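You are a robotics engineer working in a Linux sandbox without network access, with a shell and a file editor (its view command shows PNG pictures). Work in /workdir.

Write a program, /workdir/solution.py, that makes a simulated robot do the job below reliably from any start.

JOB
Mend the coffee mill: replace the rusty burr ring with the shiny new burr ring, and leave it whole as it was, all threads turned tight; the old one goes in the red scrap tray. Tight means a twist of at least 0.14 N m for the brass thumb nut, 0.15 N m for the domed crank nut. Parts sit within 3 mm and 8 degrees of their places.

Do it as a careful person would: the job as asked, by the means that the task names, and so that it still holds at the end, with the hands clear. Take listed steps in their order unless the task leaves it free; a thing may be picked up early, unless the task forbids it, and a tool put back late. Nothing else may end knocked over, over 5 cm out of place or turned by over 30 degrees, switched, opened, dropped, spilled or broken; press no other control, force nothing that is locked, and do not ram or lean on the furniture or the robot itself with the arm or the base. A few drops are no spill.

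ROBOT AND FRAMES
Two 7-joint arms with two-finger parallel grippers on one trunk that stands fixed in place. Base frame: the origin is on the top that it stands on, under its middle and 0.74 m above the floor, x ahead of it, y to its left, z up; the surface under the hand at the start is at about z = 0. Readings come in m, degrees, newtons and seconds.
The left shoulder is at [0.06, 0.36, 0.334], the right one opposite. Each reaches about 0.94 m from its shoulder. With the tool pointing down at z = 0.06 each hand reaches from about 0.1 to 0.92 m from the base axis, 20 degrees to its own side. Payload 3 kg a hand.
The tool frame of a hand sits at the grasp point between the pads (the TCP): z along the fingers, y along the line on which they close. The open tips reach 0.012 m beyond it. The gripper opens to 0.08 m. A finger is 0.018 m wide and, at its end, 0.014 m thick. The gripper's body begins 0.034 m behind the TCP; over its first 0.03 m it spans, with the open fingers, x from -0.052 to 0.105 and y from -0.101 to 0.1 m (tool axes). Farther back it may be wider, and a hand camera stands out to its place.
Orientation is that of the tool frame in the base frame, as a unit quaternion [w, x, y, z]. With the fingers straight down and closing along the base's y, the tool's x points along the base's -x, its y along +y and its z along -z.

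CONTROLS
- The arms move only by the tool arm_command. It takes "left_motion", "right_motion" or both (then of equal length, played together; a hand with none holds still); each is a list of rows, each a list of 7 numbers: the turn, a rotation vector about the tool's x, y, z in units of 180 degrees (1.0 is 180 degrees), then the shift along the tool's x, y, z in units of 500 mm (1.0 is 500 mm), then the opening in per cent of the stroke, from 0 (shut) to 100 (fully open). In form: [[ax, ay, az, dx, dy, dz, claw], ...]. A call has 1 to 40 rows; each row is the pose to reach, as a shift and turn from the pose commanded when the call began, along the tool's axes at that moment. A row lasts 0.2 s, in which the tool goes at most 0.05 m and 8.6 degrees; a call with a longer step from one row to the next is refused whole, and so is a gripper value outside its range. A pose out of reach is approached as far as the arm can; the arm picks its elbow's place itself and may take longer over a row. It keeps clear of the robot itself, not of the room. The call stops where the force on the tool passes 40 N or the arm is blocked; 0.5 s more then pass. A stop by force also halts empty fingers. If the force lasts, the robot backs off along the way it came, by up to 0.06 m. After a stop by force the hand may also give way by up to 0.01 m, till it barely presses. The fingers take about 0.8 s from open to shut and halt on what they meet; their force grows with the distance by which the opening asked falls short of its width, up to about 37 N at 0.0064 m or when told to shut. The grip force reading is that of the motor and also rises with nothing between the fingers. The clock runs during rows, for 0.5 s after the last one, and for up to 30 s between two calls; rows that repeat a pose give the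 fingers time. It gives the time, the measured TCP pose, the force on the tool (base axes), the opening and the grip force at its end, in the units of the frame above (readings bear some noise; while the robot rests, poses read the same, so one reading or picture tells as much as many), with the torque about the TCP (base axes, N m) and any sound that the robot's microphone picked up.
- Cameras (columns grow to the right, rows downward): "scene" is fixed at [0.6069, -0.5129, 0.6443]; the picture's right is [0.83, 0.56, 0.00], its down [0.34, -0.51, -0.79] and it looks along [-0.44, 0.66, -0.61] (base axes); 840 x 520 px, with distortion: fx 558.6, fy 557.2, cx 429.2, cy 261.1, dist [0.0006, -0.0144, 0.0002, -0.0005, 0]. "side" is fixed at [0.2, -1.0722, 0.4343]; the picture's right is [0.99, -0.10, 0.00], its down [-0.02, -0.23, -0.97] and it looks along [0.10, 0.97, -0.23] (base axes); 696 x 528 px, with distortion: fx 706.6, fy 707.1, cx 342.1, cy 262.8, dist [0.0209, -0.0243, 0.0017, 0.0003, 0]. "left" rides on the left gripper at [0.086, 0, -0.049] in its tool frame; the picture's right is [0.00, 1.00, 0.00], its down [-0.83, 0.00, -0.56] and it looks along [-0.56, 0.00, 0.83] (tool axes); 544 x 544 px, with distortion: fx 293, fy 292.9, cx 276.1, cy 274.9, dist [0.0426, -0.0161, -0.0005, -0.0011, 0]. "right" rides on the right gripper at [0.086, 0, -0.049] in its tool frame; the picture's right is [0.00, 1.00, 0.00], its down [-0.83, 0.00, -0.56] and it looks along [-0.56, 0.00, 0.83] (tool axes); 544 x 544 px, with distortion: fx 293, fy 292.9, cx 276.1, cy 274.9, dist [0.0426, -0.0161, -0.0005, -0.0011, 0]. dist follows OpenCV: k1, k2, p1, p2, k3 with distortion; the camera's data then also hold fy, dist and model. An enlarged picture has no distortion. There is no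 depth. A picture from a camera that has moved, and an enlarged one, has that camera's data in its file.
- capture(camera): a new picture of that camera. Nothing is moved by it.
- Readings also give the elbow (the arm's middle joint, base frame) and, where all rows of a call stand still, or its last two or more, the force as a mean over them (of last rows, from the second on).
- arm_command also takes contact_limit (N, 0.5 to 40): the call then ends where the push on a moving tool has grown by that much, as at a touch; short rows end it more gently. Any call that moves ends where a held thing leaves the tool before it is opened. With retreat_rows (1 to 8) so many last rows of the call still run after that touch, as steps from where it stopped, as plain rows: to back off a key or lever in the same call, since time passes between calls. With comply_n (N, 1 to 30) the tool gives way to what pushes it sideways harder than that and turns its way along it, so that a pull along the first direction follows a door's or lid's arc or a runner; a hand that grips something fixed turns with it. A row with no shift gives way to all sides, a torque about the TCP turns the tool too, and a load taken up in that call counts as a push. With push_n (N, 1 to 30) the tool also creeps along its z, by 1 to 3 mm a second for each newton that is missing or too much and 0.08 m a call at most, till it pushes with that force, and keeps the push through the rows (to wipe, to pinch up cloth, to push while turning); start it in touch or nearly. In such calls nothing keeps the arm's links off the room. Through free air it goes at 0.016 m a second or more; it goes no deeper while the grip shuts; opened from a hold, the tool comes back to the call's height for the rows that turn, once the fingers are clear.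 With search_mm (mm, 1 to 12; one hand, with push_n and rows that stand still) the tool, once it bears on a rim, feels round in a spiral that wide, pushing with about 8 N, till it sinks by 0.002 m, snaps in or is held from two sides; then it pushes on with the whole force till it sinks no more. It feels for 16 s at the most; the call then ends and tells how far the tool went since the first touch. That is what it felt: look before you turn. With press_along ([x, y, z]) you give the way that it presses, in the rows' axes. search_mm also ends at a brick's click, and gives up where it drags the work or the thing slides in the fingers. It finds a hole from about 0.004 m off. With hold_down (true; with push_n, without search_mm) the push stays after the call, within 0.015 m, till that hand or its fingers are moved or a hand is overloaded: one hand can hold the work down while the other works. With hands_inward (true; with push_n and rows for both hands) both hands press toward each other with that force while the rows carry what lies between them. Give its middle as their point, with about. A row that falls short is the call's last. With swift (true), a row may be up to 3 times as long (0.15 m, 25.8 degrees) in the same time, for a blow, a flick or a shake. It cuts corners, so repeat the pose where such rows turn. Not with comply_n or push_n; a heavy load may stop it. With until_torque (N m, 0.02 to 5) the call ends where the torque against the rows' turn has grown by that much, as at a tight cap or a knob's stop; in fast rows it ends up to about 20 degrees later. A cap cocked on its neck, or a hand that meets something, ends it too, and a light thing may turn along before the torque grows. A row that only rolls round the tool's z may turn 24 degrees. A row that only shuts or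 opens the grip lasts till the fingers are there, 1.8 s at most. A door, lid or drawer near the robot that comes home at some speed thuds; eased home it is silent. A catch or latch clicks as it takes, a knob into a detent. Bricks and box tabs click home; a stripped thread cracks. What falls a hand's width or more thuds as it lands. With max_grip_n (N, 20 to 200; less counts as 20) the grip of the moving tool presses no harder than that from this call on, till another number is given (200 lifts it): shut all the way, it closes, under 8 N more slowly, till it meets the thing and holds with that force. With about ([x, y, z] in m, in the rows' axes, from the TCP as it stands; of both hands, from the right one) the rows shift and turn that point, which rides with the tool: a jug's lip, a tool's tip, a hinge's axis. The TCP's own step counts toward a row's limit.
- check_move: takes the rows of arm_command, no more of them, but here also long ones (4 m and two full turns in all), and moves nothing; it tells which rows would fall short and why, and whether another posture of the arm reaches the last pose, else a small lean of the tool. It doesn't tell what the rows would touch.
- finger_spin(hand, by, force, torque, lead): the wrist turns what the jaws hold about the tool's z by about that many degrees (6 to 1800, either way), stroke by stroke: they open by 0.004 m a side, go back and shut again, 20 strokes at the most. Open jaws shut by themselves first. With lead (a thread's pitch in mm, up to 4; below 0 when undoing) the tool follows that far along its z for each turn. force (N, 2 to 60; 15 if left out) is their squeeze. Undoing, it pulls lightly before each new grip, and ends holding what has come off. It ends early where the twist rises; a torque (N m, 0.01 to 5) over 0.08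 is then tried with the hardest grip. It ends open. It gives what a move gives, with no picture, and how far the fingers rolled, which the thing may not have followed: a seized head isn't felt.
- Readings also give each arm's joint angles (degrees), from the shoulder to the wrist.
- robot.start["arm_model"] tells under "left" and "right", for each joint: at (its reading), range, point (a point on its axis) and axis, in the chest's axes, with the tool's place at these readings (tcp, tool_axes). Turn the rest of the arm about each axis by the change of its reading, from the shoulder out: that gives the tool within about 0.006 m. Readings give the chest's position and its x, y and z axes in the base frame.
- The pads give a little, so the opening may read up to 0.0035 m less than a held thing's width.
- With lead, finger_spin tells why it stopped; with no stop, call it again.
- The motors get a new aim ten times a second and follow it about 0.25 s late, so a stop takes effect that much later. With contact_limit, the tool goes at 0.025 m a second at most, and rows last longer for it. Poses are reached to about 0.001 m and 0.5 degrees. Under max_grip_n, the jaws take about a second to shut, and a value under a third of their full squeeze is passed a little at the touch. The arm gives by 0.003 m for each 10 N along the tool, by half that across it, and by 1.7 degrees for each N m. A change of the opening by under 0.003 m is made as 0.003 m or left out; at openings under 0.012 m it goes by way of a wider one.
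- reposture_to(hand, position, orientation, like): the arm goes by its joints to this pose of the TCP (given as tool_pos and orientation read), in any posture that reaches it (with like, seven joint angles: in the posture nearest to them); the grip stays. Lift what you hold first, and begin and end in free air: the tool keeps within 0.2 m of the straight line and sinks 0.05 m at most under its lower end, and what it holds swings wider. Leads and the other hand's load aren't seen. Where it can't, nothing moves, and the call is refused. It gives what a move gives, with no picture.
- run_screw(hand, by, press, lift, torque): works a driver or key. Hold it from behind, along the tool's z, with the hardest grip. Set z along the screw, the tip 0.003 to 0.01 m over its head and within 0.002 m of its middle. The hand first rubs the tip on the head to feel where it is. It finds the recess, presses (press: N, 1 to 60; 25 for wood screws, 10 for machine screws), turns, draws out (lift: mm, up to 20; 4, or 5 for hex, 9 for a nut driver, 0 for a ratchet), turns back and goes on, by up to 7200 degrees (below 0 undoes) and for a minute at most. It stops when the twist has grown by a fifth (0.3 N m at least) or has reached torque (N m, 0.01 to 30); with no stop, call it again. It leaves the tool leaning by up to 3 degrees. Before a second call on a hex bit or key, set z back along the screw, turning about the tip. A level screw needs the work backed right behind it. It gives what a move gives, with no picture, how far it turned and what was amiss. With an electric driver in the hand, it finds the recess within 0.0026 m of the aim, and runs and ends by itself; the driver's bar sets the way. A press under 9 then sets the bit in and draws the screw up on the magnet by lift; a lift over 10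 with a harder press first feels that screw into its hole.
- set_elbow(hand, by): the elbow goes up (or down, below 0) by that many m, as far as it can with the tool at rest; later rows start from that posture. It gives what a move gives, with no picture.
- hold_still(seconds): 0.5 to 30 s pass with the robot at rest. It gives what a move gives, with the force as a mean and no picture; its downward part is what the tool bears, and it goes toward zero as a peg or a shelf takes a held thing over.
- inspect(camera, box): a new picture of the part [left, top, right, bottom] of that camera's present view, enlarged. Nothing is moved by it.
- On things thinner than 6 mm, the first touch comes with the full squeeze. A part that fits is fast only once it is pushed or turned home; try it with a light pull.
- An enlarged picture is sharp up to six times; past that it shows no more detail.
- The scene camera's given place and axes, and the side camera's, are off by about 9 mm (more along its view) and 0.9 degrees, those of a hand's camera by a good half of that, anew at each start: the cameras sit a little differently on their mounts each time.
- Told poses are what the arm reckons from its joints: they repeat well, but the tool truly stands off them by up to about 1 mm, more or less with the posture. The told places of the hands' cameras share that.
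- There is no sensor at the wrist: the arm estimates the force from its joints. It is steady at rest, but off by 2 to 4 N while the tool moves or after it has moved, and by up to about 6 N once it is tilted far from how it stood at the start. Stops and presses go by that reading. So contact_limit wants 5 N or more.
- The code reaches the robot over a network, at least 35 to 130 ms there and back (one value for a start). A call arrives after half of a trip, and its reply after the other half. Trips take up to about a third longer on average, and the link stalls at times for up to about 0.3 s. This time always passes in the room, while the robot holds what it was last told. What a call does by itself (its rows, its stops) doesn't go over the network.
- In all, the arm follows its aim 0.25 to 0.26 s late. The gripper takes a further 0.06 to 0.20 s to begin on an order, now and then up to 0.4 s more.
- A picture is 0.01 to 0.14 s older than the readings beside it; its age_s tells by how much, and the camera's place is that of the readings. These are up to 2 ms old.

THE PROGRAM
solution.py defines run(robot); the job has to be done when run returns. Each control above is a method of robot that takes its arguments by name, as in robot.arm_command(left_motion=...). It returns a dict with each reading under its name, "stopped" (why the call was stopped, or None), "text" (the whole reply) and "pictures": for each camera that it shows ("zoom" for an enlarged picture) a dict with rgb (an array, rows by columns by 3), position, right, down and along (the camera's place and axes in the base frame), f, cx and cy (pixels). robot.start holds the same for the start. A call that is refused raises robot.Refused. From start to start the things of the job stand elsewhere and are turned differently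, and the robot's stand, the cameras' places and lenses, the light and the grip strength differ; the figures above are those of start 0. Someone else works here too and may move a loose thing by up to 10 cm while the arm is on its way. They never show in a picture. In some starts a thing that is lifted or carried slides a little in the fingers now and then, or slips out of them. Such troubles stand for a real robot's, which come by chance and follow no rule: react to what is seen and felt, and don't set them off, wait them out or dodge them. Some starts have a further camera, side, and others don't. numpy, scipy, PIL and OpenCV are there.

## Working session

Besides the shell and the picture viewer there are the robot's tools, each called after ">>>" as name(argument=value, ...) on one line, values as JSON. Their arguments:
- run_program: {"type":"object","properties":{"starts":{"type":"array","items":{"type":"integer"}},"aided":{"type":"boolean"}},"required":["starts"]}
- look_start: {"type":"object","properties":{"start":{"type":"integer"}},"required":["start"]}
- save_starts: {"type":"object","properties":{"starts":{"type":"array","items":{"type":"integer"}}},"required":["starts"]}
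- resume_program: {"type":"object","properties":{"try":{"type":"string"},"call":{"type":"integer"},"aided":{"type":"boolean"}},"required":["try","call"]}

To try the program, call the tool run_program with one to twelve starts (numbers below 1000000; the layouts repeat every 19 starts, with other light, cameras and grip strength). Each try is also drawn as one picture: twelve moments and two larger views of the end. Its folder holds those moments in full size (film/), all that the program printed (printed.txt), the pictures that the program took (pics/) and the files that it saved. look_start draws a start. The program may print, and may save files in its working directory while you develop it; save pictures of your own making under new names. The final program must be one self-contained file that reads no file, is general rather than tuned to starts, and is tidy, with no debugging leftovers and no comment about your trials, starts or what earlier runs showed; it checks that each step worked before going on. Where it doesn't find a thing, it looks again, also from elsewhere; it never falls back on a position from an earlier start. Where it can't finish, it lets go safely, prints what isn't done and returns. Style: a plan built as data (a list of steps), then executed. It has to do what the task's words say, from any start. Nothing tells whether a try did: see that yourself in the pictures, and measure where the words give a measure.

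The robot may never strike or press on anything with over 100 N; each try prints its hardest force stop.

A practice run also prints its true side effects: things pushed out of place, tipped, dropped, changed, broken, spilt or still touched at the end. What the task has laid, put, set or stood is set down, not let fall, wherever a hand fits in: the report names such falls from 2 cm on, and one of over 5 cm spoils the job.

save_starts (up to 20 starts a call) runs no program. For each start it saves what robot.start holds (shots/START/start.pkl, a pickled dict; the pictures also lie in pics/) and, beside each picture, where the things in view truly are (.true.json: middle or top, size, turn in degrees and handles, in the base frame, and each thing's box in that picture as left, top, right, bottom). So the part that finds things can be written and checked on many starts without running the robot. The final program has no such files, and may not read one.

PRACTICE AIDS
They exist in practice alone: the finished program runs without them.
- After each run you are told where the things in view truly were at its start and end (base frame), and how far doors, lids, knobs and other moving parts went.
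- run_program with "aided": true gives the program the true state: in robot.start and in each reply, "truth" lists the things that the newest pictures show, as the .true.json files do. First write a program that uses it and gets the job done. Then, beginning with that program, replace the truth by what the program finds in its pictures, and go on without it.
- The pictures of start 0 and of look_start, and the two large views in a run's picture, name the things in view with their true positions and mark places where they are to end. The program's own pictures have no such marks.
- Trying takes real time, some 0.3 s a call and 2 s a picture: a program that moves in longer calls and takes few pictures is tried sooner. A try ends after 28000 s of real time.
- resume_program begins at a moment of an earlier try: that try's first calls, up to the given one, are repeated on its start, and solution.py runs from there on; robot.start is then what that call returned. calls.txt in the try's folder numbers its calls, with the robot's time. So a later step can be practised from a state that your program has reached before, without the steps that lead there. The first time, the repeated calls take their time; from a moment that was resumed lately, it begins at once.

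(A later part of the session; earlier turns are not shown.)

```bash
cd /workdir; sed -n 272,356p dev/a9_mender.py
```

```text
        """Brings the held part down to a pose; if it catches, it is felt in, or aimed afresh where it has turned in the fingers."""
        arm, play = self.arm, self.load.part.kind.play
        self.lower(rest)
        for tries_left in range(4, -1, -1):
            aimed = self.load.inside
            if self.shortfall(rest) > 0.0015:
                arm.go(arm.aim, rest=4)
                self.check_load()
            if self.shortfall(rest) < play or not tries_left:
                return self.shortfall(rest) < play
            if abs(wrap((arm.pose @ aimed).yaw - (arm.pose @ self.load.inside).yaw)) > 0.7 and not self.load.part.kind.thread:
                clear = self.shortfall(rest) + 0.004
                arm.insist(arm.go(arm.aim.raised(0.004), shift=0.002) and arm.go(rest.raised(clear) @ self.load.inside.inv(), shift=0.002))
                self.lower(rest)
            else:
                arm.feel_in()

    def insert(self, part):
        """Lowers the held part onto its seat, or a nut onto the start of its thread, and lets go of it."""
        arm = self.arm
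        try:
            visit = self.visit(part, [self.load.grip], False)
        except NoWay:
            part.spurned.append(self.load.grip.hold)
            self.distrust_grip()
            raise
        rise = THREAD_LENGTH if part.kind.thread else 0
        rest = visit.seat.raised(rise)
        goal = rest @ self.load.inside.inv()
        arm.insist(arm.go(goal.raised(part.kind.entry - rise), shift=0.02))
        if not self.work_in(rest):
            arm.insist(arm.go(arm.aim.at_height(goal.p[2] + part.kind.entry + 0.01), shift=0.003, contact_limit=14))
            self.distrust_grip()
            raise Trouble(f'the {part.name} does not go home')
        self.let_go(STROKE_GAP if part.kind.thread else 0.016)
        part.fitted, part.rise = True, rise
        return visit._replace(seat=visit.seat.shifted((part.pose.p - rest.p) * [1, 1, 0]))

    def confirm(self, part, looks):
        """Makes sure by pictures that a part sits in its place on the mill, and gives its pose against its seat."""
        scene, mill = self.scene, self.scene.mill
        self.rise()
        views = self.views_from(looks, partial(self.look_at, mill)) + [self.look_at(part)]
        mill.pose, _ = self.wider_match(mill, views[:-1], [mill.pose], 0.006)
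        seat, others = mill.pose @ part.seat, scene.shape(mill, [part]).placed(mill.pose)
        freedom = ON_SEAT * [1, 1, 1, 1, 1, bool(part.kind.period)]
        starts = [seat.raised(rise).spun(spin) for rise in (0, 0.004, 0.008, 0.014)
                  for spin in ((-10, -5, 0, 5, 10) if part.kind is CRANK_KIND else (0,))]
        pose, support = max((match(views, part.kind.shape, start, freedom, 0.003, others) for start in starts),
                            key=lambda fit: fit[1] - 15 * min(abs(fit[0].p[2] - seat.p[2]), 0.006))
        if support < GOOD_MATCH:
            part.pose, part.fitted, part.known, part.astray = seat, False, False, True
            raise Trouble(f'the {part.name} is not on its seat')
        part.note_perch(seat.inv() @ pose)
        if part.rise:
            raise Trouble(f'the {part.name} is not right down')
        return seat.inv() @ pose

    # ---- off the table and onto it

    def ease_of_taking(self, part, grips, planner=None):
        return self.ease(table_options(part.pose, part.kind.spins, grips), widest_opening(grips), [part], planner)

    def pick_up(self, part, grips):
        arm = self.arm
        spin, grip, looks = self.begin(table_options(part.pose, part.kind.spins, grips), widest_opening(grips), [part]).choice
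        arm.insist(arm.grip(grip.width + APPROACH_GAP))
        self.measure(part, looks)
        if not grip.fits:
            grip = min(makeshift_grips(part), key=lambda other: (part.pose @ other.hold).angle_to(arm.aim), default=None)
            if not grip or (part.pose @ grip.hold).angle_to(arm.aim) > 18:
                raise Trouble(f'the {part.name} does not lie as it seemed to')
        self.close_on(part, grip, part.pose.spun(spin))
        self.take_up(part, grip, part.pose.spun(spin))
        outward = (arm.aim.p - self.scene.mill.pose.p) * [1, 1, 0]
        if 0.03 < np.linalg.norm(outward) < CLEAR_OF_CUP:
            arm.insist(arm.go(arm.aim.shifted(CLEAR_OF_CUP * unit(outward) - outward + 0.003 * UP), shift=0.003))
        arm.insist(arm.go(arm.aim.raised(0.03), shift=0.01))

    def free_places(self, part):
        """Places on the bare table, handy for the arm and away from its edge and from other things, best first."""
        scene, cells = self.scene, np.dstack([PLAN_GRID, np.full(self.bare.shape, 0.015)])[::3, ::3]
        room = cv2.distanceTransform(self.bare.astype(np.uint8), cv2.DIST_L2, 5)[::3, ::3] * CELL
        off_robot = (self.planner.body + self.planner.own_pedestal + BACK_WALL).distance(cells)
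        room, off_edge = np.minimum(room, off_robot - 0.08), np.minimum(inland(self.bare)[::3, ::3], off_robot)
```

```bash
cd /workdir; cat dev/a8_worker.py
```

```text
# ---------------------------------------------------------------- moving about

TRAVEL_HEIGHT, OVERVIEW_HEIGHT, HOVER = 0.26, 0.46, 0.06
READY = [0, -15, 0, 105, 0, 90, 0]

# inside: the part in the tool's frame; seen: the same as the last picture showed it
Load = namedtuple('Load', 'part grip inside seen')


class Pilot:
    """Gets the working arm about the table, with the other one out of its way."""

    def __init__(self, robot):
        self.arm, self.idle = self.right, self.left = Arm(robot, 'right'), Arm(robot, 'left')
        self.scene, self.planner = Scene(), Planner(self.arm.chain)
        self.load, self.way_out = None, []

    @property
    def load_shape(self):
        return self.load.part.kind.shape.placed(self.load.inside) if self.load else Shape()

    def balls(self, width=None):
        return hand_balls(self.arm.width if width is None else width, self.load_shape)

    def stow_idle_arm(self):
        """Folds the idle arm up and turns it away from the mill."""
        idle, mill = self.idle, self.scene.mill.pose
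        away = abs(bearing(idle.chain.shoulder - mill.p)) if mill else 140
        idle.fold([-np.clip(away, 100, 160), 25, 0, 50, 0, 95, 0])
        self.planner.mind(idle.chain, idle.joints)

    def change_arms(self):
        self.rise(0.4)
        self.arm.fold(READY)
        self.arm, self.idle, self.planner = self.idle, self.arm, Planner(self.idle.chain)
        self.stow_idle_arm()
        self.arm.fold(READY)

    def rise(self, height=TRAVEL_HEIGHT):
        """Backs out the way the hand came, and goes up to a height."""
        arm = self.arm
        while self.way_out:
            step = self.way_out[-1] - arm.aim.p
            if step[2] > 0.002:
                arm.insist(arm.go(arm.aim.shifted(step if np.hypot(*step[:2]) > 0.02 else step * UP)) or arm.stopped == 'out of reach')
            self.way_out.pop()
        if arm.aim.p[2] < height - 0.002:
            arm.insist(arm.go(arm.aim.at_height(height)) or arm.stopped == 'out of reach')

    def ease_wrist(self):
        """Rolls the hand away from the ends of its range."""
        arm = self.arm
        back = np.degrees(arm.chain.limits[6].mean() - arm.joints[6]) * (arm.chain.axes[6] @ arm.chain.tcp.R[:, 2])
        arm.go(arm.aim @ Pose(0 * UP, turn('z', np.clip(back, -30, 30))))

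    def swings(self, route):
        """Ways by the joints to a pose over the start of a route, as (room, height, pose, posture), the roomy and low ones first."""
        arm, chain, things, swings = self.arm, self.arm.chain, self.scene.bulk(), []
        for aside, height in product((0, 0.08), TRAVEL_HEIGHT + np.array([0, 0.06, 0.12, 0.18])):
            over = route.path[0].at_height(max(height, route.path[0].p[2])).shifted(aside * heading(-50))
            start, up = chain.solve(arm.aim.at_height(max(height, arm.aim.p[2])), arm.joints[None])
            goal, reached = chain.solve(over, route.posture[None])
            if up[0] and reached[0]:
                swings.append((self.planner.swing_room(start[0], goal[0], self.balls(), things), height, over, goal[0]))
        return sorted(swings, key=lambda swing: 0.05 * swing[1] - min(swing[0], 0.027))

    def travel(self, route):
        """Goes up, over the things and to the first pose of a route; a wide swing is made in stages."""
        arm = self.arm
        self.rise()
        for stages in (1, 3):
            swings = self.swings(route)
            for _, height, over, posture in swings if stages == 1 else [swing for swing in swings[:1] if swing[0] > 0.015]:
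                self.rise(height)
                stops = np.degrees(np.linspace(arm.joints, posture, stages + 1)[1:-1])
                if all(arm.fold(stop) and not arm.stopped for stop in stops) and arm.swing(over, posture):
                    arm.insist(not arm.stopped)
                    return arm.go(route.path[0]) or arm.insist(arm.stopped == 'out of reach')
        self.rise(min(arm.aim.p[2] + 0.04, OVERVIEW_HEIGHT))
        self.ease_wrist()
        return False

    def routes(self, options, width=None, spared=(), planner=None):
        """The usable ones of some paths, best first; the hand may come close to the spared things."""
        return (planner or self.planner).routes(options, self.balls(width), self.scene.bulk(), self.scene.bulk(*spared))

    def ease(self, options, width=None, spared=(), planner=None):
        """The merit of the best of some paths."""
        return max((route.merit for route in self.routes(options, width, spared, planner)), default=HOPELESS)

    def begin(self, options, width=None, spared=()):
        """Brings the tool to the start of the best of some paths, and gives that route."""
        for _ in range(8):
            routes = self.routes(options, width, spared)
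            if not routes:
                break
            path = routes[0].path
            if self.travel(routes[0]) and self.arm.reaches(path):
                self.way_out = [pose.p for pose in path[:np.argmin([pose.p[2] for pose in path])]]
                return routes[0]
            options = [option for option in options if option[1] is not path]
        raise NoWay('the hand finds no way there')


# ---------------------------------------------------------------- looking for things

OVERVIEW_PLACES = [vec(0.27, -0.15), vec(0.27, 0.19), vec(0.42, 0.0), vec(0.2, 0.03), vec(0.4, 0.36), vec(0.42, -0.36)]
GOOD_COLOUR, GOOD_MATCH, SURE_MATCH, GOOD_EVIDENCE, SURE_EVIDENCE = 0.7, 0.33, 0.53, 0.27, 0.38
ROUND_ON_TABLE = ON_TABLE * [1, 1, 1, 1, 1, 0]
SEARCH_REACH = 0.07
LEDGES = (0.092, 0.144)

# score: the evidence of each picture by itself; support: how well all of them agree on the pose
Sighting = namedtuple('Sighting', 'pose score support')


def on_mill(point):
    return point[2] > 0.06


class Finder(Pilot):
    """Keeps the scene up to date with the camera of the working hand."""

    def __init__(self, robot):
        super().__init__(robot)
        self.overviews, self.bare = [], np.zeros(PLAN_GRID.shape[:2], bool)

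    def go_over(self, place):
        """Holds the camera high over a place, looking down."""
        self.begin([(0.004 * abs(yaw - 10) + 0.46 - height + 2 * short,
                     [tool(vec(*place[:2], height) + (0.06 - short) * heading(yaw), yaw, 22 - 140 * short)], None)
                    for yaw in range(-80, 131, 30) for height in (OVERVIEW_HEIGHT, 0.38) for short in (0, 0.15)])
        self.arm.insist(self.arm.go(self.arm.aim, None if self.load else FULL_OPENING))

    def add_overview(self, place):
        self.go_over(place)
        self.overviews.append(self.arm.look(load=self.load_shape))

    def in_the_way(self, thing):
        """All that may hide a thing."""
        return self.scene.bulk(thing) + self.planner.body + self.planner.own_pedestal

    def look_at(self, thing, pose=None):
        return self.arm.look((pose or self.scene.pose(thing)).out(thing.middle), 1.7 * thing.radius + 0.03, self.load_shape)

    def views_from(self, poses, look):
        views = []
        for pose in poses:
            self.arm.insist(self.arm.go(pose, rest=1))
            views.append(look())
        return views

    def best_match(self, thing, views, guesses, reach):
        """The pose near one of the guesses that the pictures bear out best, and its support."""
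        shape, others = self.scene.shape(thing), self.in_the_way(thing)

        def fit(guess, reach):
            if settled(guess):
                return match(views, shape, guess, ON_TABLE if thing.kind.period else ROUND_ON_TABLE, reach, others)
            level = standing(guess.out(thing.middle))
            found, support = match(views, shape.placed(level.inv() @ guess), level, ADRIFT if len(views) > 1 else ON_TABLE, reach, others)
            found = found @ level.inv() @ guess
            ground = TRAY_FLOOR * self.scene.in_tray(found.p)
            stands = found.tilt < 8 and abs(found.p[2] - ground) < 0.004
            return fit(righted(found).raised(ground), reach) if stands else (found, support)

        return fit(max((fit(guess, reach) for guess in guesses), key=lambda found: found[1])[0], 0.002)

    def wider_match(self, thing, views, guesses, reach):
        """The same, with a second try from shifted and turned places if the first is not convincing."""
        pose, support = self.best_match(thing, views, guesses, reach)
        if support > SURE_MATCH:
            return pose, support
        shifted = [guesses[0].shifted(0.007 * heading(way)).spun(spin) for way in range(0, 360, 90) for spin in (-6, 6)]
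        turned = [guesses[0].spun(spin) for spin in range(-42, 43, 7) if thing.radius > 0.04]
        return self.best_match(thing, views, [pose] + shifted + turned, 0.007)

    def guesses(self, thing, least=GOOD_COLOUR):
        """Places in the overviews that have a thing's colours."""
        period = 0 if thing.radius < 0.04 else thing.kind.period
        found = colour_search(self.overviews, thing.kind.colours, period, self.in_the_way(thing))
        return [guess for score, guess in found if score > least]

    def identify(self, thing, guess):
        """Looks closely at a place and notes the thing's pose if it stands there."""
        self.go_over(guess.p)
        period = thing.kind.period or 360
        spins = range(0, period, 20) if thing.kind.period and thing.radius < 0.04 else range(0, 360, period)
        if thing.met and thing.radius > 0.04:
            spins = [thing.pose.yaw - guess.yaw + wrap(guess.yaw - thing.pose.yaw, period)]
        fit = self.wider_match if thing.radius > 0.04 else self.best_match
        pose, support = fit(thing, [self.look_at(thing, guess)], [guess.spun(spin) for spin in spins], 0.007)
        if support > GOOD_MATCH:
            thing.pose, thing.known, thing.met = pose, True, True
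        return thing.known

    def seek(self, thing, afresh):
        """Searches for an upright thing: over the place where it last was, then from other places."""
        if afresh:
            self.overviews = []
        if thing.met and self.identify(thing, thing.pose):
            return
        for place in [None] * (not afresh) + ([thing.pose.p] if thing.pose else []) + OVERVIEW_PLACES:
            if place is not None:
                self.add_overview(place)
            if any(self.identify(thing, guess) for guess in self.guesses(thing)):
                return

    def find(self, thing, afresh=True):
        thing.known = False
        if not thing.astray:
            self.seek(thing, afresh)
        if not thing.known and thing.met and thing.kind.fallen:
            self.hunt(thing)
        if not thing.known:
            raise Trouble(f'the {thing.name} was not found')

    def measure(self, thing, poses):
        """Looks at a thing from some poses and notes where exactly it is; it has to be about where it was believed."""
        views, believed = self.views_from(poses, partial(self.look_at, thing)), thing.pose
        pose, support = self.wider_match(thing, views, [believed], 0.005)
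        thing.known = support > GOOD_MATCH
        if thing.kind.fallen and support < SURE_MATCH:
            score = evidence(views, thing.kind.shape.placed(pose), self.in_the_way(thing))
            other = self.locate(thing, views, believed.out(thing.middle), 0.015)
            if other.score > GOOD_EVIDENCE and other.score + other.support > score + support + 0.15:
                pose, thing.known = other.pose, True
            elif thing.astray:
                thing.known = score > 0.6 * GOOD_EVIDENCE and thing.known
        if not thing.known:
            raise Trouble(f'the {thing.name} is not where it was')
        thing.pose, thing.astray = pose, not settled(pose)
        if np.linalg.norm(pose.p - believed.p) > 0.008 or pose.angle_to(believed) > 12 or settled(pose) != settled(believed):
            raise Trouble(f'the {thing.name} has moved')

    # ---- parts that have fallen

    def resting_places(self, part, spot, reach):
        """Patches of points round a spot, on the table or up on the mill, each with a way in which a part could lie there."""
        others, step = self.in_the_way(part), part.radius / 10
        offsets = np.arange(-reach, reach + step, step)
        strips = np.array_split(offsets, 1 + len(offsets) // 24)
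        for xs, ys, level in product(strips, strips, LEDGES if on_mill(spot) else [0]):
            points = layer(spot[:2] + list(product(xs, ys)), level)
            points[:, 2] += TRAY_FLOOR * self.scene.in_tray(points)
            points = points[(others.distance(points + 0.01 * UP) > 0.004) & ((others.distance(points - 0.005 * UP) < 0.006) | (not level))]
            for tip, roll in [(0, 0), *part.kind.fallen.rests] if len(points) else []:
                yield points, part.laid(turn('y', tip) @ turn('z', roll))
        if on_mill(spot):
            near = np.arange(-0.006, 0.0061, 0.002)
            yield (self.scene.mill.pose @ part.seat).out(list(product(near, near, np.arange(0, 0.021, 0.002)))), SQUARELY

    def locate(self, part, views, spot, reach):
        """The likeliest sighting of a part round a spot, however it lies."""
        shape, others, step, rough, found = part.kind.shape, self.in_the_way(part), part.radius / 10, [], []
        for points, laid in self.resting_places(part, spot, reach):
            yaws = range(0, 360, 10) if part.kind.period or 1 < laid.tilt < 179 else [0]
            score, place = edge_scan(views, shape.placed(laid), points, yaws, step)
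            rough.append((score, place @ laid))
        guesses = [guess for _, guess in sorted(rough, key=lambda item: -item[0])[:8]]
        for guess in guesses + [guess.raised(0.005) for guess in guesses if settled(guess)]:
            pose, support = self.best_match(part, views, [guess], 2 * step)
            corners = pose.out(shape.corners)
            floats = corners[:, 2].min() > 0.0035 + TRAY_FLOOR * self.scene.in_tray(pose.p) and others.distance(corners).min() > 0.004
            found.append(Sighting(pose, evidence(views, shape.placed(pose), others) - 0.1 * floats, support))
        return max(found, key=lambda seen: seen.score + seen.support + 0.08 * settled(seen.pose), default=Sighting(None, 0.0, 0.0))

    def views_round(self, part, spot):
        """Two slanting pictures of the ground round a spot, from sides on which little hides it."""
        others, options = self.in_the_way(part), []
        probes = spot + layer(np.r_[disc(0.02, 6), disc(0.05, 10)], 0.01)
        probes = probes[others.distance(probes) > 0]
        for back, first, (drawback, apart) in product((0.12, 0.04), range(0, 360, 30), ((0, 90), (0.1, 60), (0.5, 30))):
            path = [tool(spot * [1, 1, 0.5] + TRAVEL_HEIGHT * UP - back * heading(yaw), yaw) for yaw in (first, first + apart)]
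            hidden = sum(others.hides(probes, (pose @ self.arm.mount).p).sum() for pose in path)
            options.append((drawback + 3 * (0.12 - back) + 0.15 * hidden, path, None))
        path = self.begin(options, FULL_OPENING).path
        self.arm.insist(self.arm.grip(FULL_OPENING))
        return self.views_from(path, partial(self.arm.look, spot, 2 * (SEARCH_REACH + part.radius)))

    def spots_to_search(self, part):
        """Where a lost part may be: on the mill or under the place of its fall, where its colours show, or farther round."""
        mill, lost_at = self.scene.mill.pose.p, part.pose.out(part.middle) * [1, 1, 0]
        if level_gap(lost_at, mill) < 0.13 and on_mill(part.pose.p):
            yield mill + 0.11 * UP
        yield lost_at
        self.overviews = []
        for place in [lost_at] + OVERVIEW_PLACES[:2]:
            with suppress(NoWay):
                self.add_overview(place)
        yield from [guess.out(part.middle) * [1, 1, 0] for guess in self.guesses(part, 0.5)]
        rounds = 1 + part.vain_hunts % 3
        spots = [lost_at + 0.12 * rounds * heading(way) for way in range(0, 360, 60 // rounds)]
        yield from [spot for spot in spots if self.bare[np.linalg.norm(PLAN_GRID - spot[:2], axis=2) < SEARCH_REACH].any()]

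    def hunt(self, part):
        """Searches for a part that may lie any way up, and notes how it lies if it is found."""
        pose, score, part.astray = None, GOOD_EVIDENCE, True
        for spot in self.spots_to_search(part):
            with suppress(NoWay):
                seen = self.locate(part, self.views_round(part, spot), spot, SEARCH_REACH)
                pose, score = (seen.pose, seen.score) if seen.score > score else (pose, score)
            if score > SURE_EVIDENCE:
                break
        part.vain_hunts = 0 if pose else part.vain_hunts + 1
        if pose:
            part.pose, part.known = pose, True
            off = (self.scene.mill.pose @ part.seat).inv() @ pose
            if np.hypot(*off.p[:2]) < 0.011 and -0.004 < off.p[2] < (0.009 if part.kind.thread else 0.025) and off.tilt < 20:
                part.note_perch(off)

    # ---- the first look round

    def calibrate(self):
        """Finds how the camera sits on the hand from three views of the whole mill."""
        arm, mill = self.arm, self.scene.mill
        facing = bearing(mill.pose.p - arm.chain.shoulder)
        route = self.begin([(0.002 * abs(first + 30) + 0.01 * (70 - step) + 2 * (height - 0.24) + 10 * beyond,
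                             [tool(mill.pose.p + height * UP + beyond * heading(facing), facing + first + i * step) for i in range(3)], None)
                            for first, step, height, beyond in product(range(-90, 61, 30), (70, 50), (0.24, 0.29), (0, 0.07))])
        views = self.views_from(route.path, partial(arm.look, mill.pose.p + 0.12 * UP, 0.23))
        for shift in [0 * UP] + [reach * heading(way) for reach in (0.008, 0.016) for way in range(0, 360, 60)]:
            fits = []
            for spin in range(0, 360, 90) if arm is self.right else [0]:
                pose = mill.pose.shifted(shift).spun(spin)
                for view in views:
                    view.mount = NOMINAL_MOUNT
                for reach in (0.024, 0.012, 0.004):
                    pose, support = match(views, self.scene.shape(mill), pose, ON_TABLE, reach, mount_play=MOUNT_PLAY)
                fits.append((support, pose, views[0].mount))
            support, pose, mount = max(fits, key=lambda fit: fit[0])
            if support > 0.55:
                mill.pose, arm.mount = pose if arm is self.right else mill.pose, mount
                return
        raise Trouble('the camera could not be set up on the mill')

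    def survey(self):
        """Puts the left arm away, finds the things and sets up the camera."""
        scene = self.scene
        if not self.overviews:
            self.idle.go(self.idle.aim.raised(0.06))
            self.rise(0.44)
            self.stow_idle_arm()
        self.overviews, scene.mill.met = [], False
        for place in OVERVIEW_PLACES:
            self.add_overview(place)
            for thing in (scene.mill, scene.leaflet):
                thing.pose = (self.guesses(thing) or [None])[0]
            if len(self.overviews) > 1 and scene.mill.pose and scene.leaflet.pose:
                break
        self.find(scene.mill, afresh=False)
        self.stow_idle_arm()
        self.calibrate()
        scene.first_yaw = scene.mill.pose.yaw
        for view in self.overviews:
            view.mount = self.arm.mount
            bare = (colour_maps(view)['bare'] > 0.5) & ~covered(view, view.hand)
            pixels = view.pixels(np.dstack([PLAN_GRID, np.zeros(self.bare.shape)])).astype(np.float32)
            self.bare |= cv2.remap(bare.astype(np.uint8), pixels, None, cv2.INTER_NEAREST) > 0
        scene.leaflet.pose = (self.guesses(scene.leaflet) or [scene.leaflet.pose])[0]
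        self.find(scene.tray, afresh=False)
        self.find(scene.things['new burr ring'], afresh=False)
```

```bash
cd /workdir; cat dev/a5_reach.py dev/a7_things.py
```

```text
# ---------------------------------------------------------------- reach and clearance

class Chain:
    """Forward and inverse kinematics of one arm, for many postures at once."""

    def __init__(self, start, side):
        model = start['arm_model'][side]
        chest = Pose(start['chest position'], np.array(start['chest axes']).T)
        self.at, self.limits = np.radians(model['at']), np.radians(model['range'])
        self.points, self.axes = chest.out(model['point']), unit(np.array(model['axis']) @ chest.R.T)
        self.tcp = chest @ Pose(model['tcp'], Rotation.from_matrix(np.array(model['tool_axes']).T).as_matrix())
        self.shoulder = self.points[0]

    def forward(self, Q):
        R, t = np.tile(np.eye(3), (len(Q), 1, 1)), np.zeros((len(Q), 3))
        points, axes = [], []
        for i, (point, axis) in enumerate(zip(self.points, self.axes)):
            points.append(R @ point + t)
            axes.append(R @ axis)
            K, a = np.cross(np.eye(3), axis), (Q[:, i] - self.at[i])[:, None, None]
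            R = R @ (np.eye(3) + np.sin(a) * K + (1 - np.cos(a)) * (K @ K))
            t = points[-1] - R @ point
        return R @ self.tcp.p + t, R @ self.tcp.R, np.stack(points, 1), np.stack(axes, 1)

    def solve(self, goal, Q, rounds=25):
        """Postures near Q that reach the goal, and which of them do."""
        for _ in range(rounds):
            p, R, points, axes = self.forward(Q)
            error = np.c_[goal.p - p, 0.3 * rotvec(goal.R @ R.transpose(0, 2, 1))]
            reached = np.linalg.norm(error, axis=1) < 5e-4
            if reached.all():
                break
            J = np.concatenate([np.cross(axes, p[:, None] - points), 0.3 * axes], 2)
            step = (J @ np.linalg.solve(J.transpose(0, 2, 1) @ J + 1e-4 * np.eye(6), error[..., None]))[..., 0]
            step *= np.minimum(1, 0.5 / (np.abs(step).max(1, keepdims=True) + 1e-9))
            Q = np.clip(Q + step, self.limits[:, 0], self.limits[:, 1])
        return Q, reached

    def seeds(self, goal):
        """Elbow-up postures with several swivels, wrist bends and rolls, as starts for solve."""
        facing = np.radians(bearing(goal.p - self.shoulder)) * np.sign(self.axes[0][2])
        return np.array([[facing - s, 0.3, s, 2.1, w, 0.7, r] for s in (-0.7, 0.0, 0.5, 1.0)
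                         for w in (-1.6, 0.0, 1.6) for r in (-2.9, -0.8, 1.3)])

    def slack(self, Q):
        """Degrees left to the nearest joint limit, or to the stretched elbow."""
        left = np.degrees(np.minimum(Q - self.limits[:, 0], self.limits[:, 1] - Q).min(1))
        return np.minimum(left, np.degrees(Q[:, 3]) - STRETCHED)

    def balls(self, Q):
        """Centres of the balls (radii LINK_RADII) that stand for the links from the upper arm to the wrist."""
        p, R, points, axes = self.forward(Q)
        shoulder, upper, elbow, wrist = points[:, 0], points[:, 2], points[:, 3], points[:, 4]
        back = -R[:, :, 2]
        bend = elbow + unit(np.cross(axes[:, 3], axes[:, 4])) * 0.0825
        bend = wrist + axes[:, 4] * ((bend - wrist) * axes[:, 4]).sum(1, keepdims=True)
        return np.stack([0.5 * (shoulder + upper), upper, elbow, bend, 0.67 * bend + 0.33 * wrist,
                         0.33 * bend + 0.67 * wrist, wrist, p + 0.24 * back, p + 0.19 * back, p + 0.14 * back], 1)


STRETCHED, KEEP_OUT_MARGIN = 33, 0.024
LINK_RADII = np.array([0.07, 0.08, 0.1, 0.075, 0.065, 0.075, 0.085, 0.055, 0.055, 0.048])
MAST = (lathe((0.047, 0), (0.047, 0.1), sides=12) + prism(oblong(0.162, 0.05), 0.085, 0.118).at(-0.009, 0) +
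        rod(vec(0, 0, 0.1), vec(-0.16, 0, 1.0), 0.022))
PEDESTAL = (prism(oblong(0.16, 0.19), 0, 0.08).at(-0.08, 0) + lathe((0.095, 0), (0.09, 0.06), (0.07, 0.15), sides=12) +
            lathe((0.07, 0.15), (0.07, 0.4), sides=12))
KEEP_OUT = PEDESTAL + lathe((0.083, 0.1), (0.083, 0.4), sides=12)
BACK_WALL = prism(oblong(0.4, 2.0), 0, 1.2).at(0.89, 0)


def hand_balls(width, load=Shape()):
    """The gripper, its camera and what it holds, as balls (x, y, z, radius) in the tool frame."""
    balls = [(0, y, z, 0.023) for y in np.linspace(-0.08, 0.08, 9) for z in (-0.055, -0.085)]
    balls += [(0.091, 0, -0.064, 0.021), (0.096, 0, -0.045, 0.01), (0.06, 0, -0.085, 0.01), (-0.04, 0, -0.058, 0.018), (-0.04, 0, -0.074, 0.018)]
    balls += [(0, -0.065, -0.127, 0.03), (0, 0.07, -0.118, 0.02)]
    for side in (-1, 1):
        balls += [(0, side * (width / 2 + 0.007), 0.002, 0.01), (0, side * (width / 2 + 0.016), -0.022, 0.012)]
    for corners, _ in load.pieces:
        balls += [(*corner, 0.002) for corner in corners[::1 + len(corners) // 12]]
    return np.array(balls)


def clears_ground(pose, ground=0.0):
    """Whether the finger tips, the camera and the body of a leaning hand stay off a level surface."""
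    tips = pose.out([(0.009, 0, 0.012), (-0.009, 0, 0.012)])
    body = pose.out([(0.105, 0, -0.036), (-0.052, 0, -0.034), (0, 0.1, -0.034), (0, -0.1, -0.034)])
    return tips[:, 2].min() > ground + 0.0005 and body[:, 2].min() > ground + 0.004


def between(start, goal, shift, angle):
    """Poses along the straight way from start to goal, in steps of at most shift and angle."""
    count = int(max(1, np.ceil(np.linalg.norm(goal.p - start.p) / shift), np.ceil(start.angle_to(goal) / angle - 1e-6)))
    return [start.toward(goal, (i + 1) / count) for i in range(count)]


Route = namedtuple('Route', 'merit path posture choice')
COMFORTABLE, HOPELESS = 1.87, -9.0


class Planner:
    """Finds postures in which the working arm follows a path, clear of the robot itself and of the things."""

    def __init__(self, chain):
        self.chain, self.body = chain, MAST
        self.own_pedestal = PEDESTAL.at(*chain.shoulder[:2])
        self.pedestals = KEEP_OUT.at(*chain.shoulder[:2]) + KEEP_OUT.at(*chain.shoulder[:2] * [1, -1])

    def mind(self, idle_chain, joints):
        """Takes in how the other arm stands."""
        _, _, points, axes = idle_chain.forward(joints[None])
        shoulder, across = idle_chain.shoulder, 0.11 * axes[0, 1]
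        self.body = (MAST + PEDESTAL.at(*shoulder[:2]) + rod(shoulder - across, shoulder + across, 0.07) +
                     rod(shoulder, points[0, 3], 0.07))

    def link_room(self, Q, things):
        balls = self.chain.balls(Q)
        room = np.minimum((self.body + BACK_WALL + things).distance(balls), balls[..., 2])
        room[:, 5:] = np.minimum(room[:, 5:], self.own_pedestal.distance(balls[:, 5:]))
        return (room - LINK_RADII).min(1)

    def hand_room(self, poses, balls, things):
        """The hand's least clearance from the arms' pedestals and from all else."""
        centres = np.array([pose.out(balls[:, :3]) for pose in poses])
        return [(shape.distance(centres) - balls[:, 3]).min() for shape in (self.pedestals, self.body + BACK_WALL + things)]

    def swing_room(self, start, goal, balls, things):
        """The least clearance on the way by the joints from one posture to another."""
        Q = np.linspace(start, goal, 24)
        p, R, _, _ = self.chain.forward(Q)
        kept_off, room = self.hand_room(map(Pose, p, R), balls, things)
        return min(self.link_room(Q, things).min(), kept_off - 0.01, room, p[:, 2].min() - 0.1)

    def follow(self, path, balls, things, hand_things):
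        """The merit (up to 2) of a path and the best posture to begin it in, or None."""
        poses = path[:1] + [pose for a, b in zip(path, path[1:]) for pose in between(a, b, 0.05, 24)]
        kept_off, room = self.hand_room(poses, balls, hand_things)
        if room < 0.002 or kept_off < 0.008:
            return None
        first, reached = self.chain.solve(path[0], self.chain.seeds(path[0]), 30)
        first = first[reached]
        Q, trail = first, []
        for pose in poses:
            if not len(Q):
                return None
            Q, reached = self.chain.solve(pose, Q, 8)
            kept = reached & (self.chain.slack(Q) > 2)
            first, Q, trail = first[kept], Q[kept], [step[kept] for step in trail + [Q]]
        if not len(Q):
            return None
        flat = np.concatenate(trail)
        slack = self.chain.slack(flat).reshape(len(trail), -1).min(0)
        room = np.minimum(room, self.link_room(flat, things).reshape(len(trail), -1).min(0))
        merit = np.minimum(slack / 15, 1) + np.minimum(room / 0.025, 1) - np.abs(first[:, [2, 4]]) @ [0.35, 0.1]
        merit -= np.clip((KEEP_OUT_MARGIN - kept_off) / 0.003, 0, 2)
        best = np.where(room > 0, merit, HOPELESS).argmax()
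        return (merit[best], first[best]) if room[best] > 0 else None

    def routes(self, options, balls, things, hand_things):
        """The usable ones of some (drawback, path, choice) options, best first; the search ends at a comfortable one."""
        routes = []
        for drawback, path, choice in sorted(options, key=lambda option: option[0]):
            if routes and routes[0].merit > COMFORTABLE - drawback:
                break
            followed = self.follow(path, balls, things, hand_things)
            if followed:
                routes = sorted(routes + [Route(followed[0] - drawback, path, followed[1], choice)], key=lambda route: -route.merit)
        return routes


# ---------------------------------------------------------------- the things of the job

# hold: the tool in the part's frame; fits: whether the part can go into the mill in this grip
Grip = namedtuple('Grip', 'hold width drawback fits', defaults=[0.0, True])
# twist: what counts as tight (N m); floor: the rise under which the hand does not follow the nut down;
# sectors: (lowest, highest) tool yaws in the mill's frame that leave room for strokes
Thread = namedtuple('Thread', 'twist floor sectors')
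# How a fallen part is met. rests: the (tip, roll) in which it may lie, besides upright;
# handle: the piece by which it is taken then; point: where on that piece
Fallen = namedtuple('Fallen', 'rests handle point')
# period: the turn after which it looks the same (0: round); spins: the turns that leave it as good as it was;
# entry: how far over its seat it is clear of the spindle or stud; play: how far over it it may be let go
Kind = namedtuple('Kind', 'shape colours period spins grips entry play fallen thread', defaults=[(0,), (), 0.0, 0.0, None, None])

ANY_SPIN, SQUARELY = range(0, 360, 15), Pose(0 * UP)
RING_KIND = Kind(
    RING, RING_COLOURS, 180, (0, 180),
    [Grip(tool(0.024 * UP + 0.006 * heading(yaw), yaw, 45), 0.044 if yaw else 0.036, 0.45 * bool(yaw)) for yaw in (0, 105, 135)],
    0.096, 0.004, Fallen([(90, roll) for roll in (15, 45, 90, 135, 165)], RING, 0.013 * UP))
HOPPER_KIND = Kind(
    HOPPER, HOPPER_COLOURS, 180, (0,), [Grip(tool(0.055 * UP, yaw), 0.0638) for yaw in ANY_SPIN],
    0.089, 0.0035, Fallen([(87, 76), (87, 90), (87, 104), (180, 0)], CUP, 0.047 * UP))
CRANK_KIND = Kind(
    CRANK, CRANK_COLOURS, 360, (0,), [Grip(tool(0.014 * UP, yaw), 0.0193, 0.001 * abs(yaw)) for yaw in (0, 15, -15, 180, 165, -165)],
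    0.032, 0.005, Fallen([(90, 90), (90, -90)], KNOB.at(KNOB_REACH, 0), vec(KNOB_REACH, 0, 0.026)))
KNOB_GRIPS = [Grip(tool(vec(KNOB_REACH, 0, 0.029), yaw), 0.023, 0.002 * abs(wrap(yaw, 180))) for yaw in (0, 30, -30, 150, 180, 210)]
THUMB_NUT_KIND = Kind(
    THUMB_NUT, THUMB_NUT_COLOURS, 0, ANY_SPIN, [Grip(tool(0.0135 * UP, 0), 0.0209)],
    0.018, 0.002, Fallen([(45, 0), (90, 0), (180, 0)], THUMB_NUT, 0.012 * UP),
    Thread(0.14, 0.0055, [(middle + low, middle + high) for middle in (STUD_BEARING, STUD_BEARING + 180)
                          for low, high in product(np.linspace(-47.5, 47.5, 5), repeat=2) if low < high]))
DOME_NUT_KIND = Kind(
    DOME_NUT, DOME_NUT_COLOURS, 0, ANY_SPIN, [Grip(tool(0.0133 * UP, 0), 0.023)],
    0.018, 0.002, Fallen([(48, 0), (90, 0), (180, 0)], DOME_NUT, 0.012 * UP),
    Thread(0.15, 0.0, [(low, low + span) for span in (167, 119, 71, 47) for low in range(0, 360, 20)]))


def settled(pose):
    """Whether a thing with this pose stands upright on the table or in the tray."""
    return pose.tilt < 0.1 and pose.p[2] < TRAY_FLOOR + 1e-4


def righted(pose):
    """The pose that a leaning thing drops back into."""
    return standing(pose.p * [1, 1, 0], bearing(Rotation.align_vectors([UP], [pose.R[:, 2]])[0].apply(pose.R[:, 0])))


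class Thing:
    """A thing on the table, or a part with its seat in the mill's frame.

    A part is fitted while it is on its spindle or stud, where it may stand askew or at a rise over its seat.
    It is astray from a fall till it has been seen standing upright again.
    """

    def __init__(self, name, kind, seat=None, fitted=False):
        self.name, self.kind, self.seat, self.fitted = name, kind, seat, fitted
        self.pose, self.met, self.known, self.astray = None, False, False, False
        self.rise, self.askew, self.shifts, self.vain_hunts, self.spurned = 0.0, SQUARELY, 0, 0, []
        corners = kind.shape.corners
        self.middle = (corners.min(0) + corners.max(0)) / 2
        self.radius = np.linalg.norm(corners - self.middle, axis=1).max()

    @property
    def perch(self):
        """Its pose in the mill's frame while it is on its spindle or stud."""
        return (self.seat @ self.askew).raised(self.rise)

    @property
    def lift(self):
        """How far over its seated place the fingers take it on the mill."""
        return max(self.rise, self.kind.thread.floor) if self.kind.thread else self.rise

    def note_perch(self, off):
        """Notes that it is on its spindle or stud, at this pose against its seat."""
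        yaw = wrap(off.yaw, self.kind.period) if self.kind.period else 0.0
        seated = np.hypot(*off.p[:2]) < 0.004 and off.p[2] < 0.0045 and off.tilt < 7 and abs(yaw) < 15
        self.fitted, self.astray, self.rise = True, False, 0.0 if seated else max(off.p[2], 0.001)
        self.askew = SQUARELY if seated or self.kind.thread else standing(off.p * [1, 1, 0], yaw)

    def laid(self, R):
        """The pose in which it touches the ground with these axes, its middle over the origin."""
        return Pose(-R @ self.middle * [1, 1, 0] - (self.kind.shape.corners @ R[2]).min() * UP, R)


class Scene:
    """Where the things are believed to be."""

    def __init__(self):
        self.mill = Thing('coffee mill', Kind(BOX, BOX_COLOURS, 90))
        self.tray = Thing('scrap tray', Kind(TRAY, TRAY_COLOURS, 180))
        self.leaflet = Thing('leaflet', Kind(LEAFLET, LEAFLET_COLOURS, 360))
        self.parts = [Thing('domed nut', DOME_NUT_KIND, standing(0.161 * UP), True),
                      Thing('crank', CRANK_KIND, standing(0.147 * UP), True),
                      Thing('first thumb nut', THUMB_NUT_KIND, standing(STUDS[0] + 0.095 * UP), True),
                      Thing('second thumb nut', THUMB_NUT_KIND, standing(STUDS[1] + 0.095 * UP), True),
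                      Thing('hopper', HOPPER_KIND, standing(PLATE_TOP * UP, STUD_BEARING), True),
                      Thing('rusty burr ring', RING_KIND._replace(colours=RUSTY_RING_COLOURS), standing(0.082 * UP), True),
                      Thing('new burr ring', RING_KIND, standing(0.082 * UP))]
        self.things = {thing.name: thing for thing in [self.mill, self.tray, self.leaflet] + self.parts}
        self.first_yaw, self.awkward_yaws = None, []

    def pose(self, thing):
        return self.mill.pose @ thing.perch if thing.fitted else thing.pose

    def shape(self, thing, without=()):
        """A thing's shape in its own frame; the mill's takes in the parts that are on it."""
        parts = [part for part in self.parts if part.fitted and thing is self.mill and part not in without]
        return sum((part.kind.shape.placed(part.perch) for part in parts), thing.kind.shape)

    @property
    def loose(self):
        """The things that are not on their seats, nor in the hand, nor lost."""
        return [thing for thing in self.things.values() if thing.pose and not thing.fitted and (thing.known or not thing.astray)]

    def bulk(self, *without):
        """The shape of all that stands on the table but for some things."""
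        return sum((self.shape(thing, without).placed(thing.pose) for thing in self.loose if thing not in without), Shape())

    def in_tray(self, points):
        return (np.abs(self.tray.pose.into(points)) < [0.055, 0.04, 0.03]).all(-1)
```

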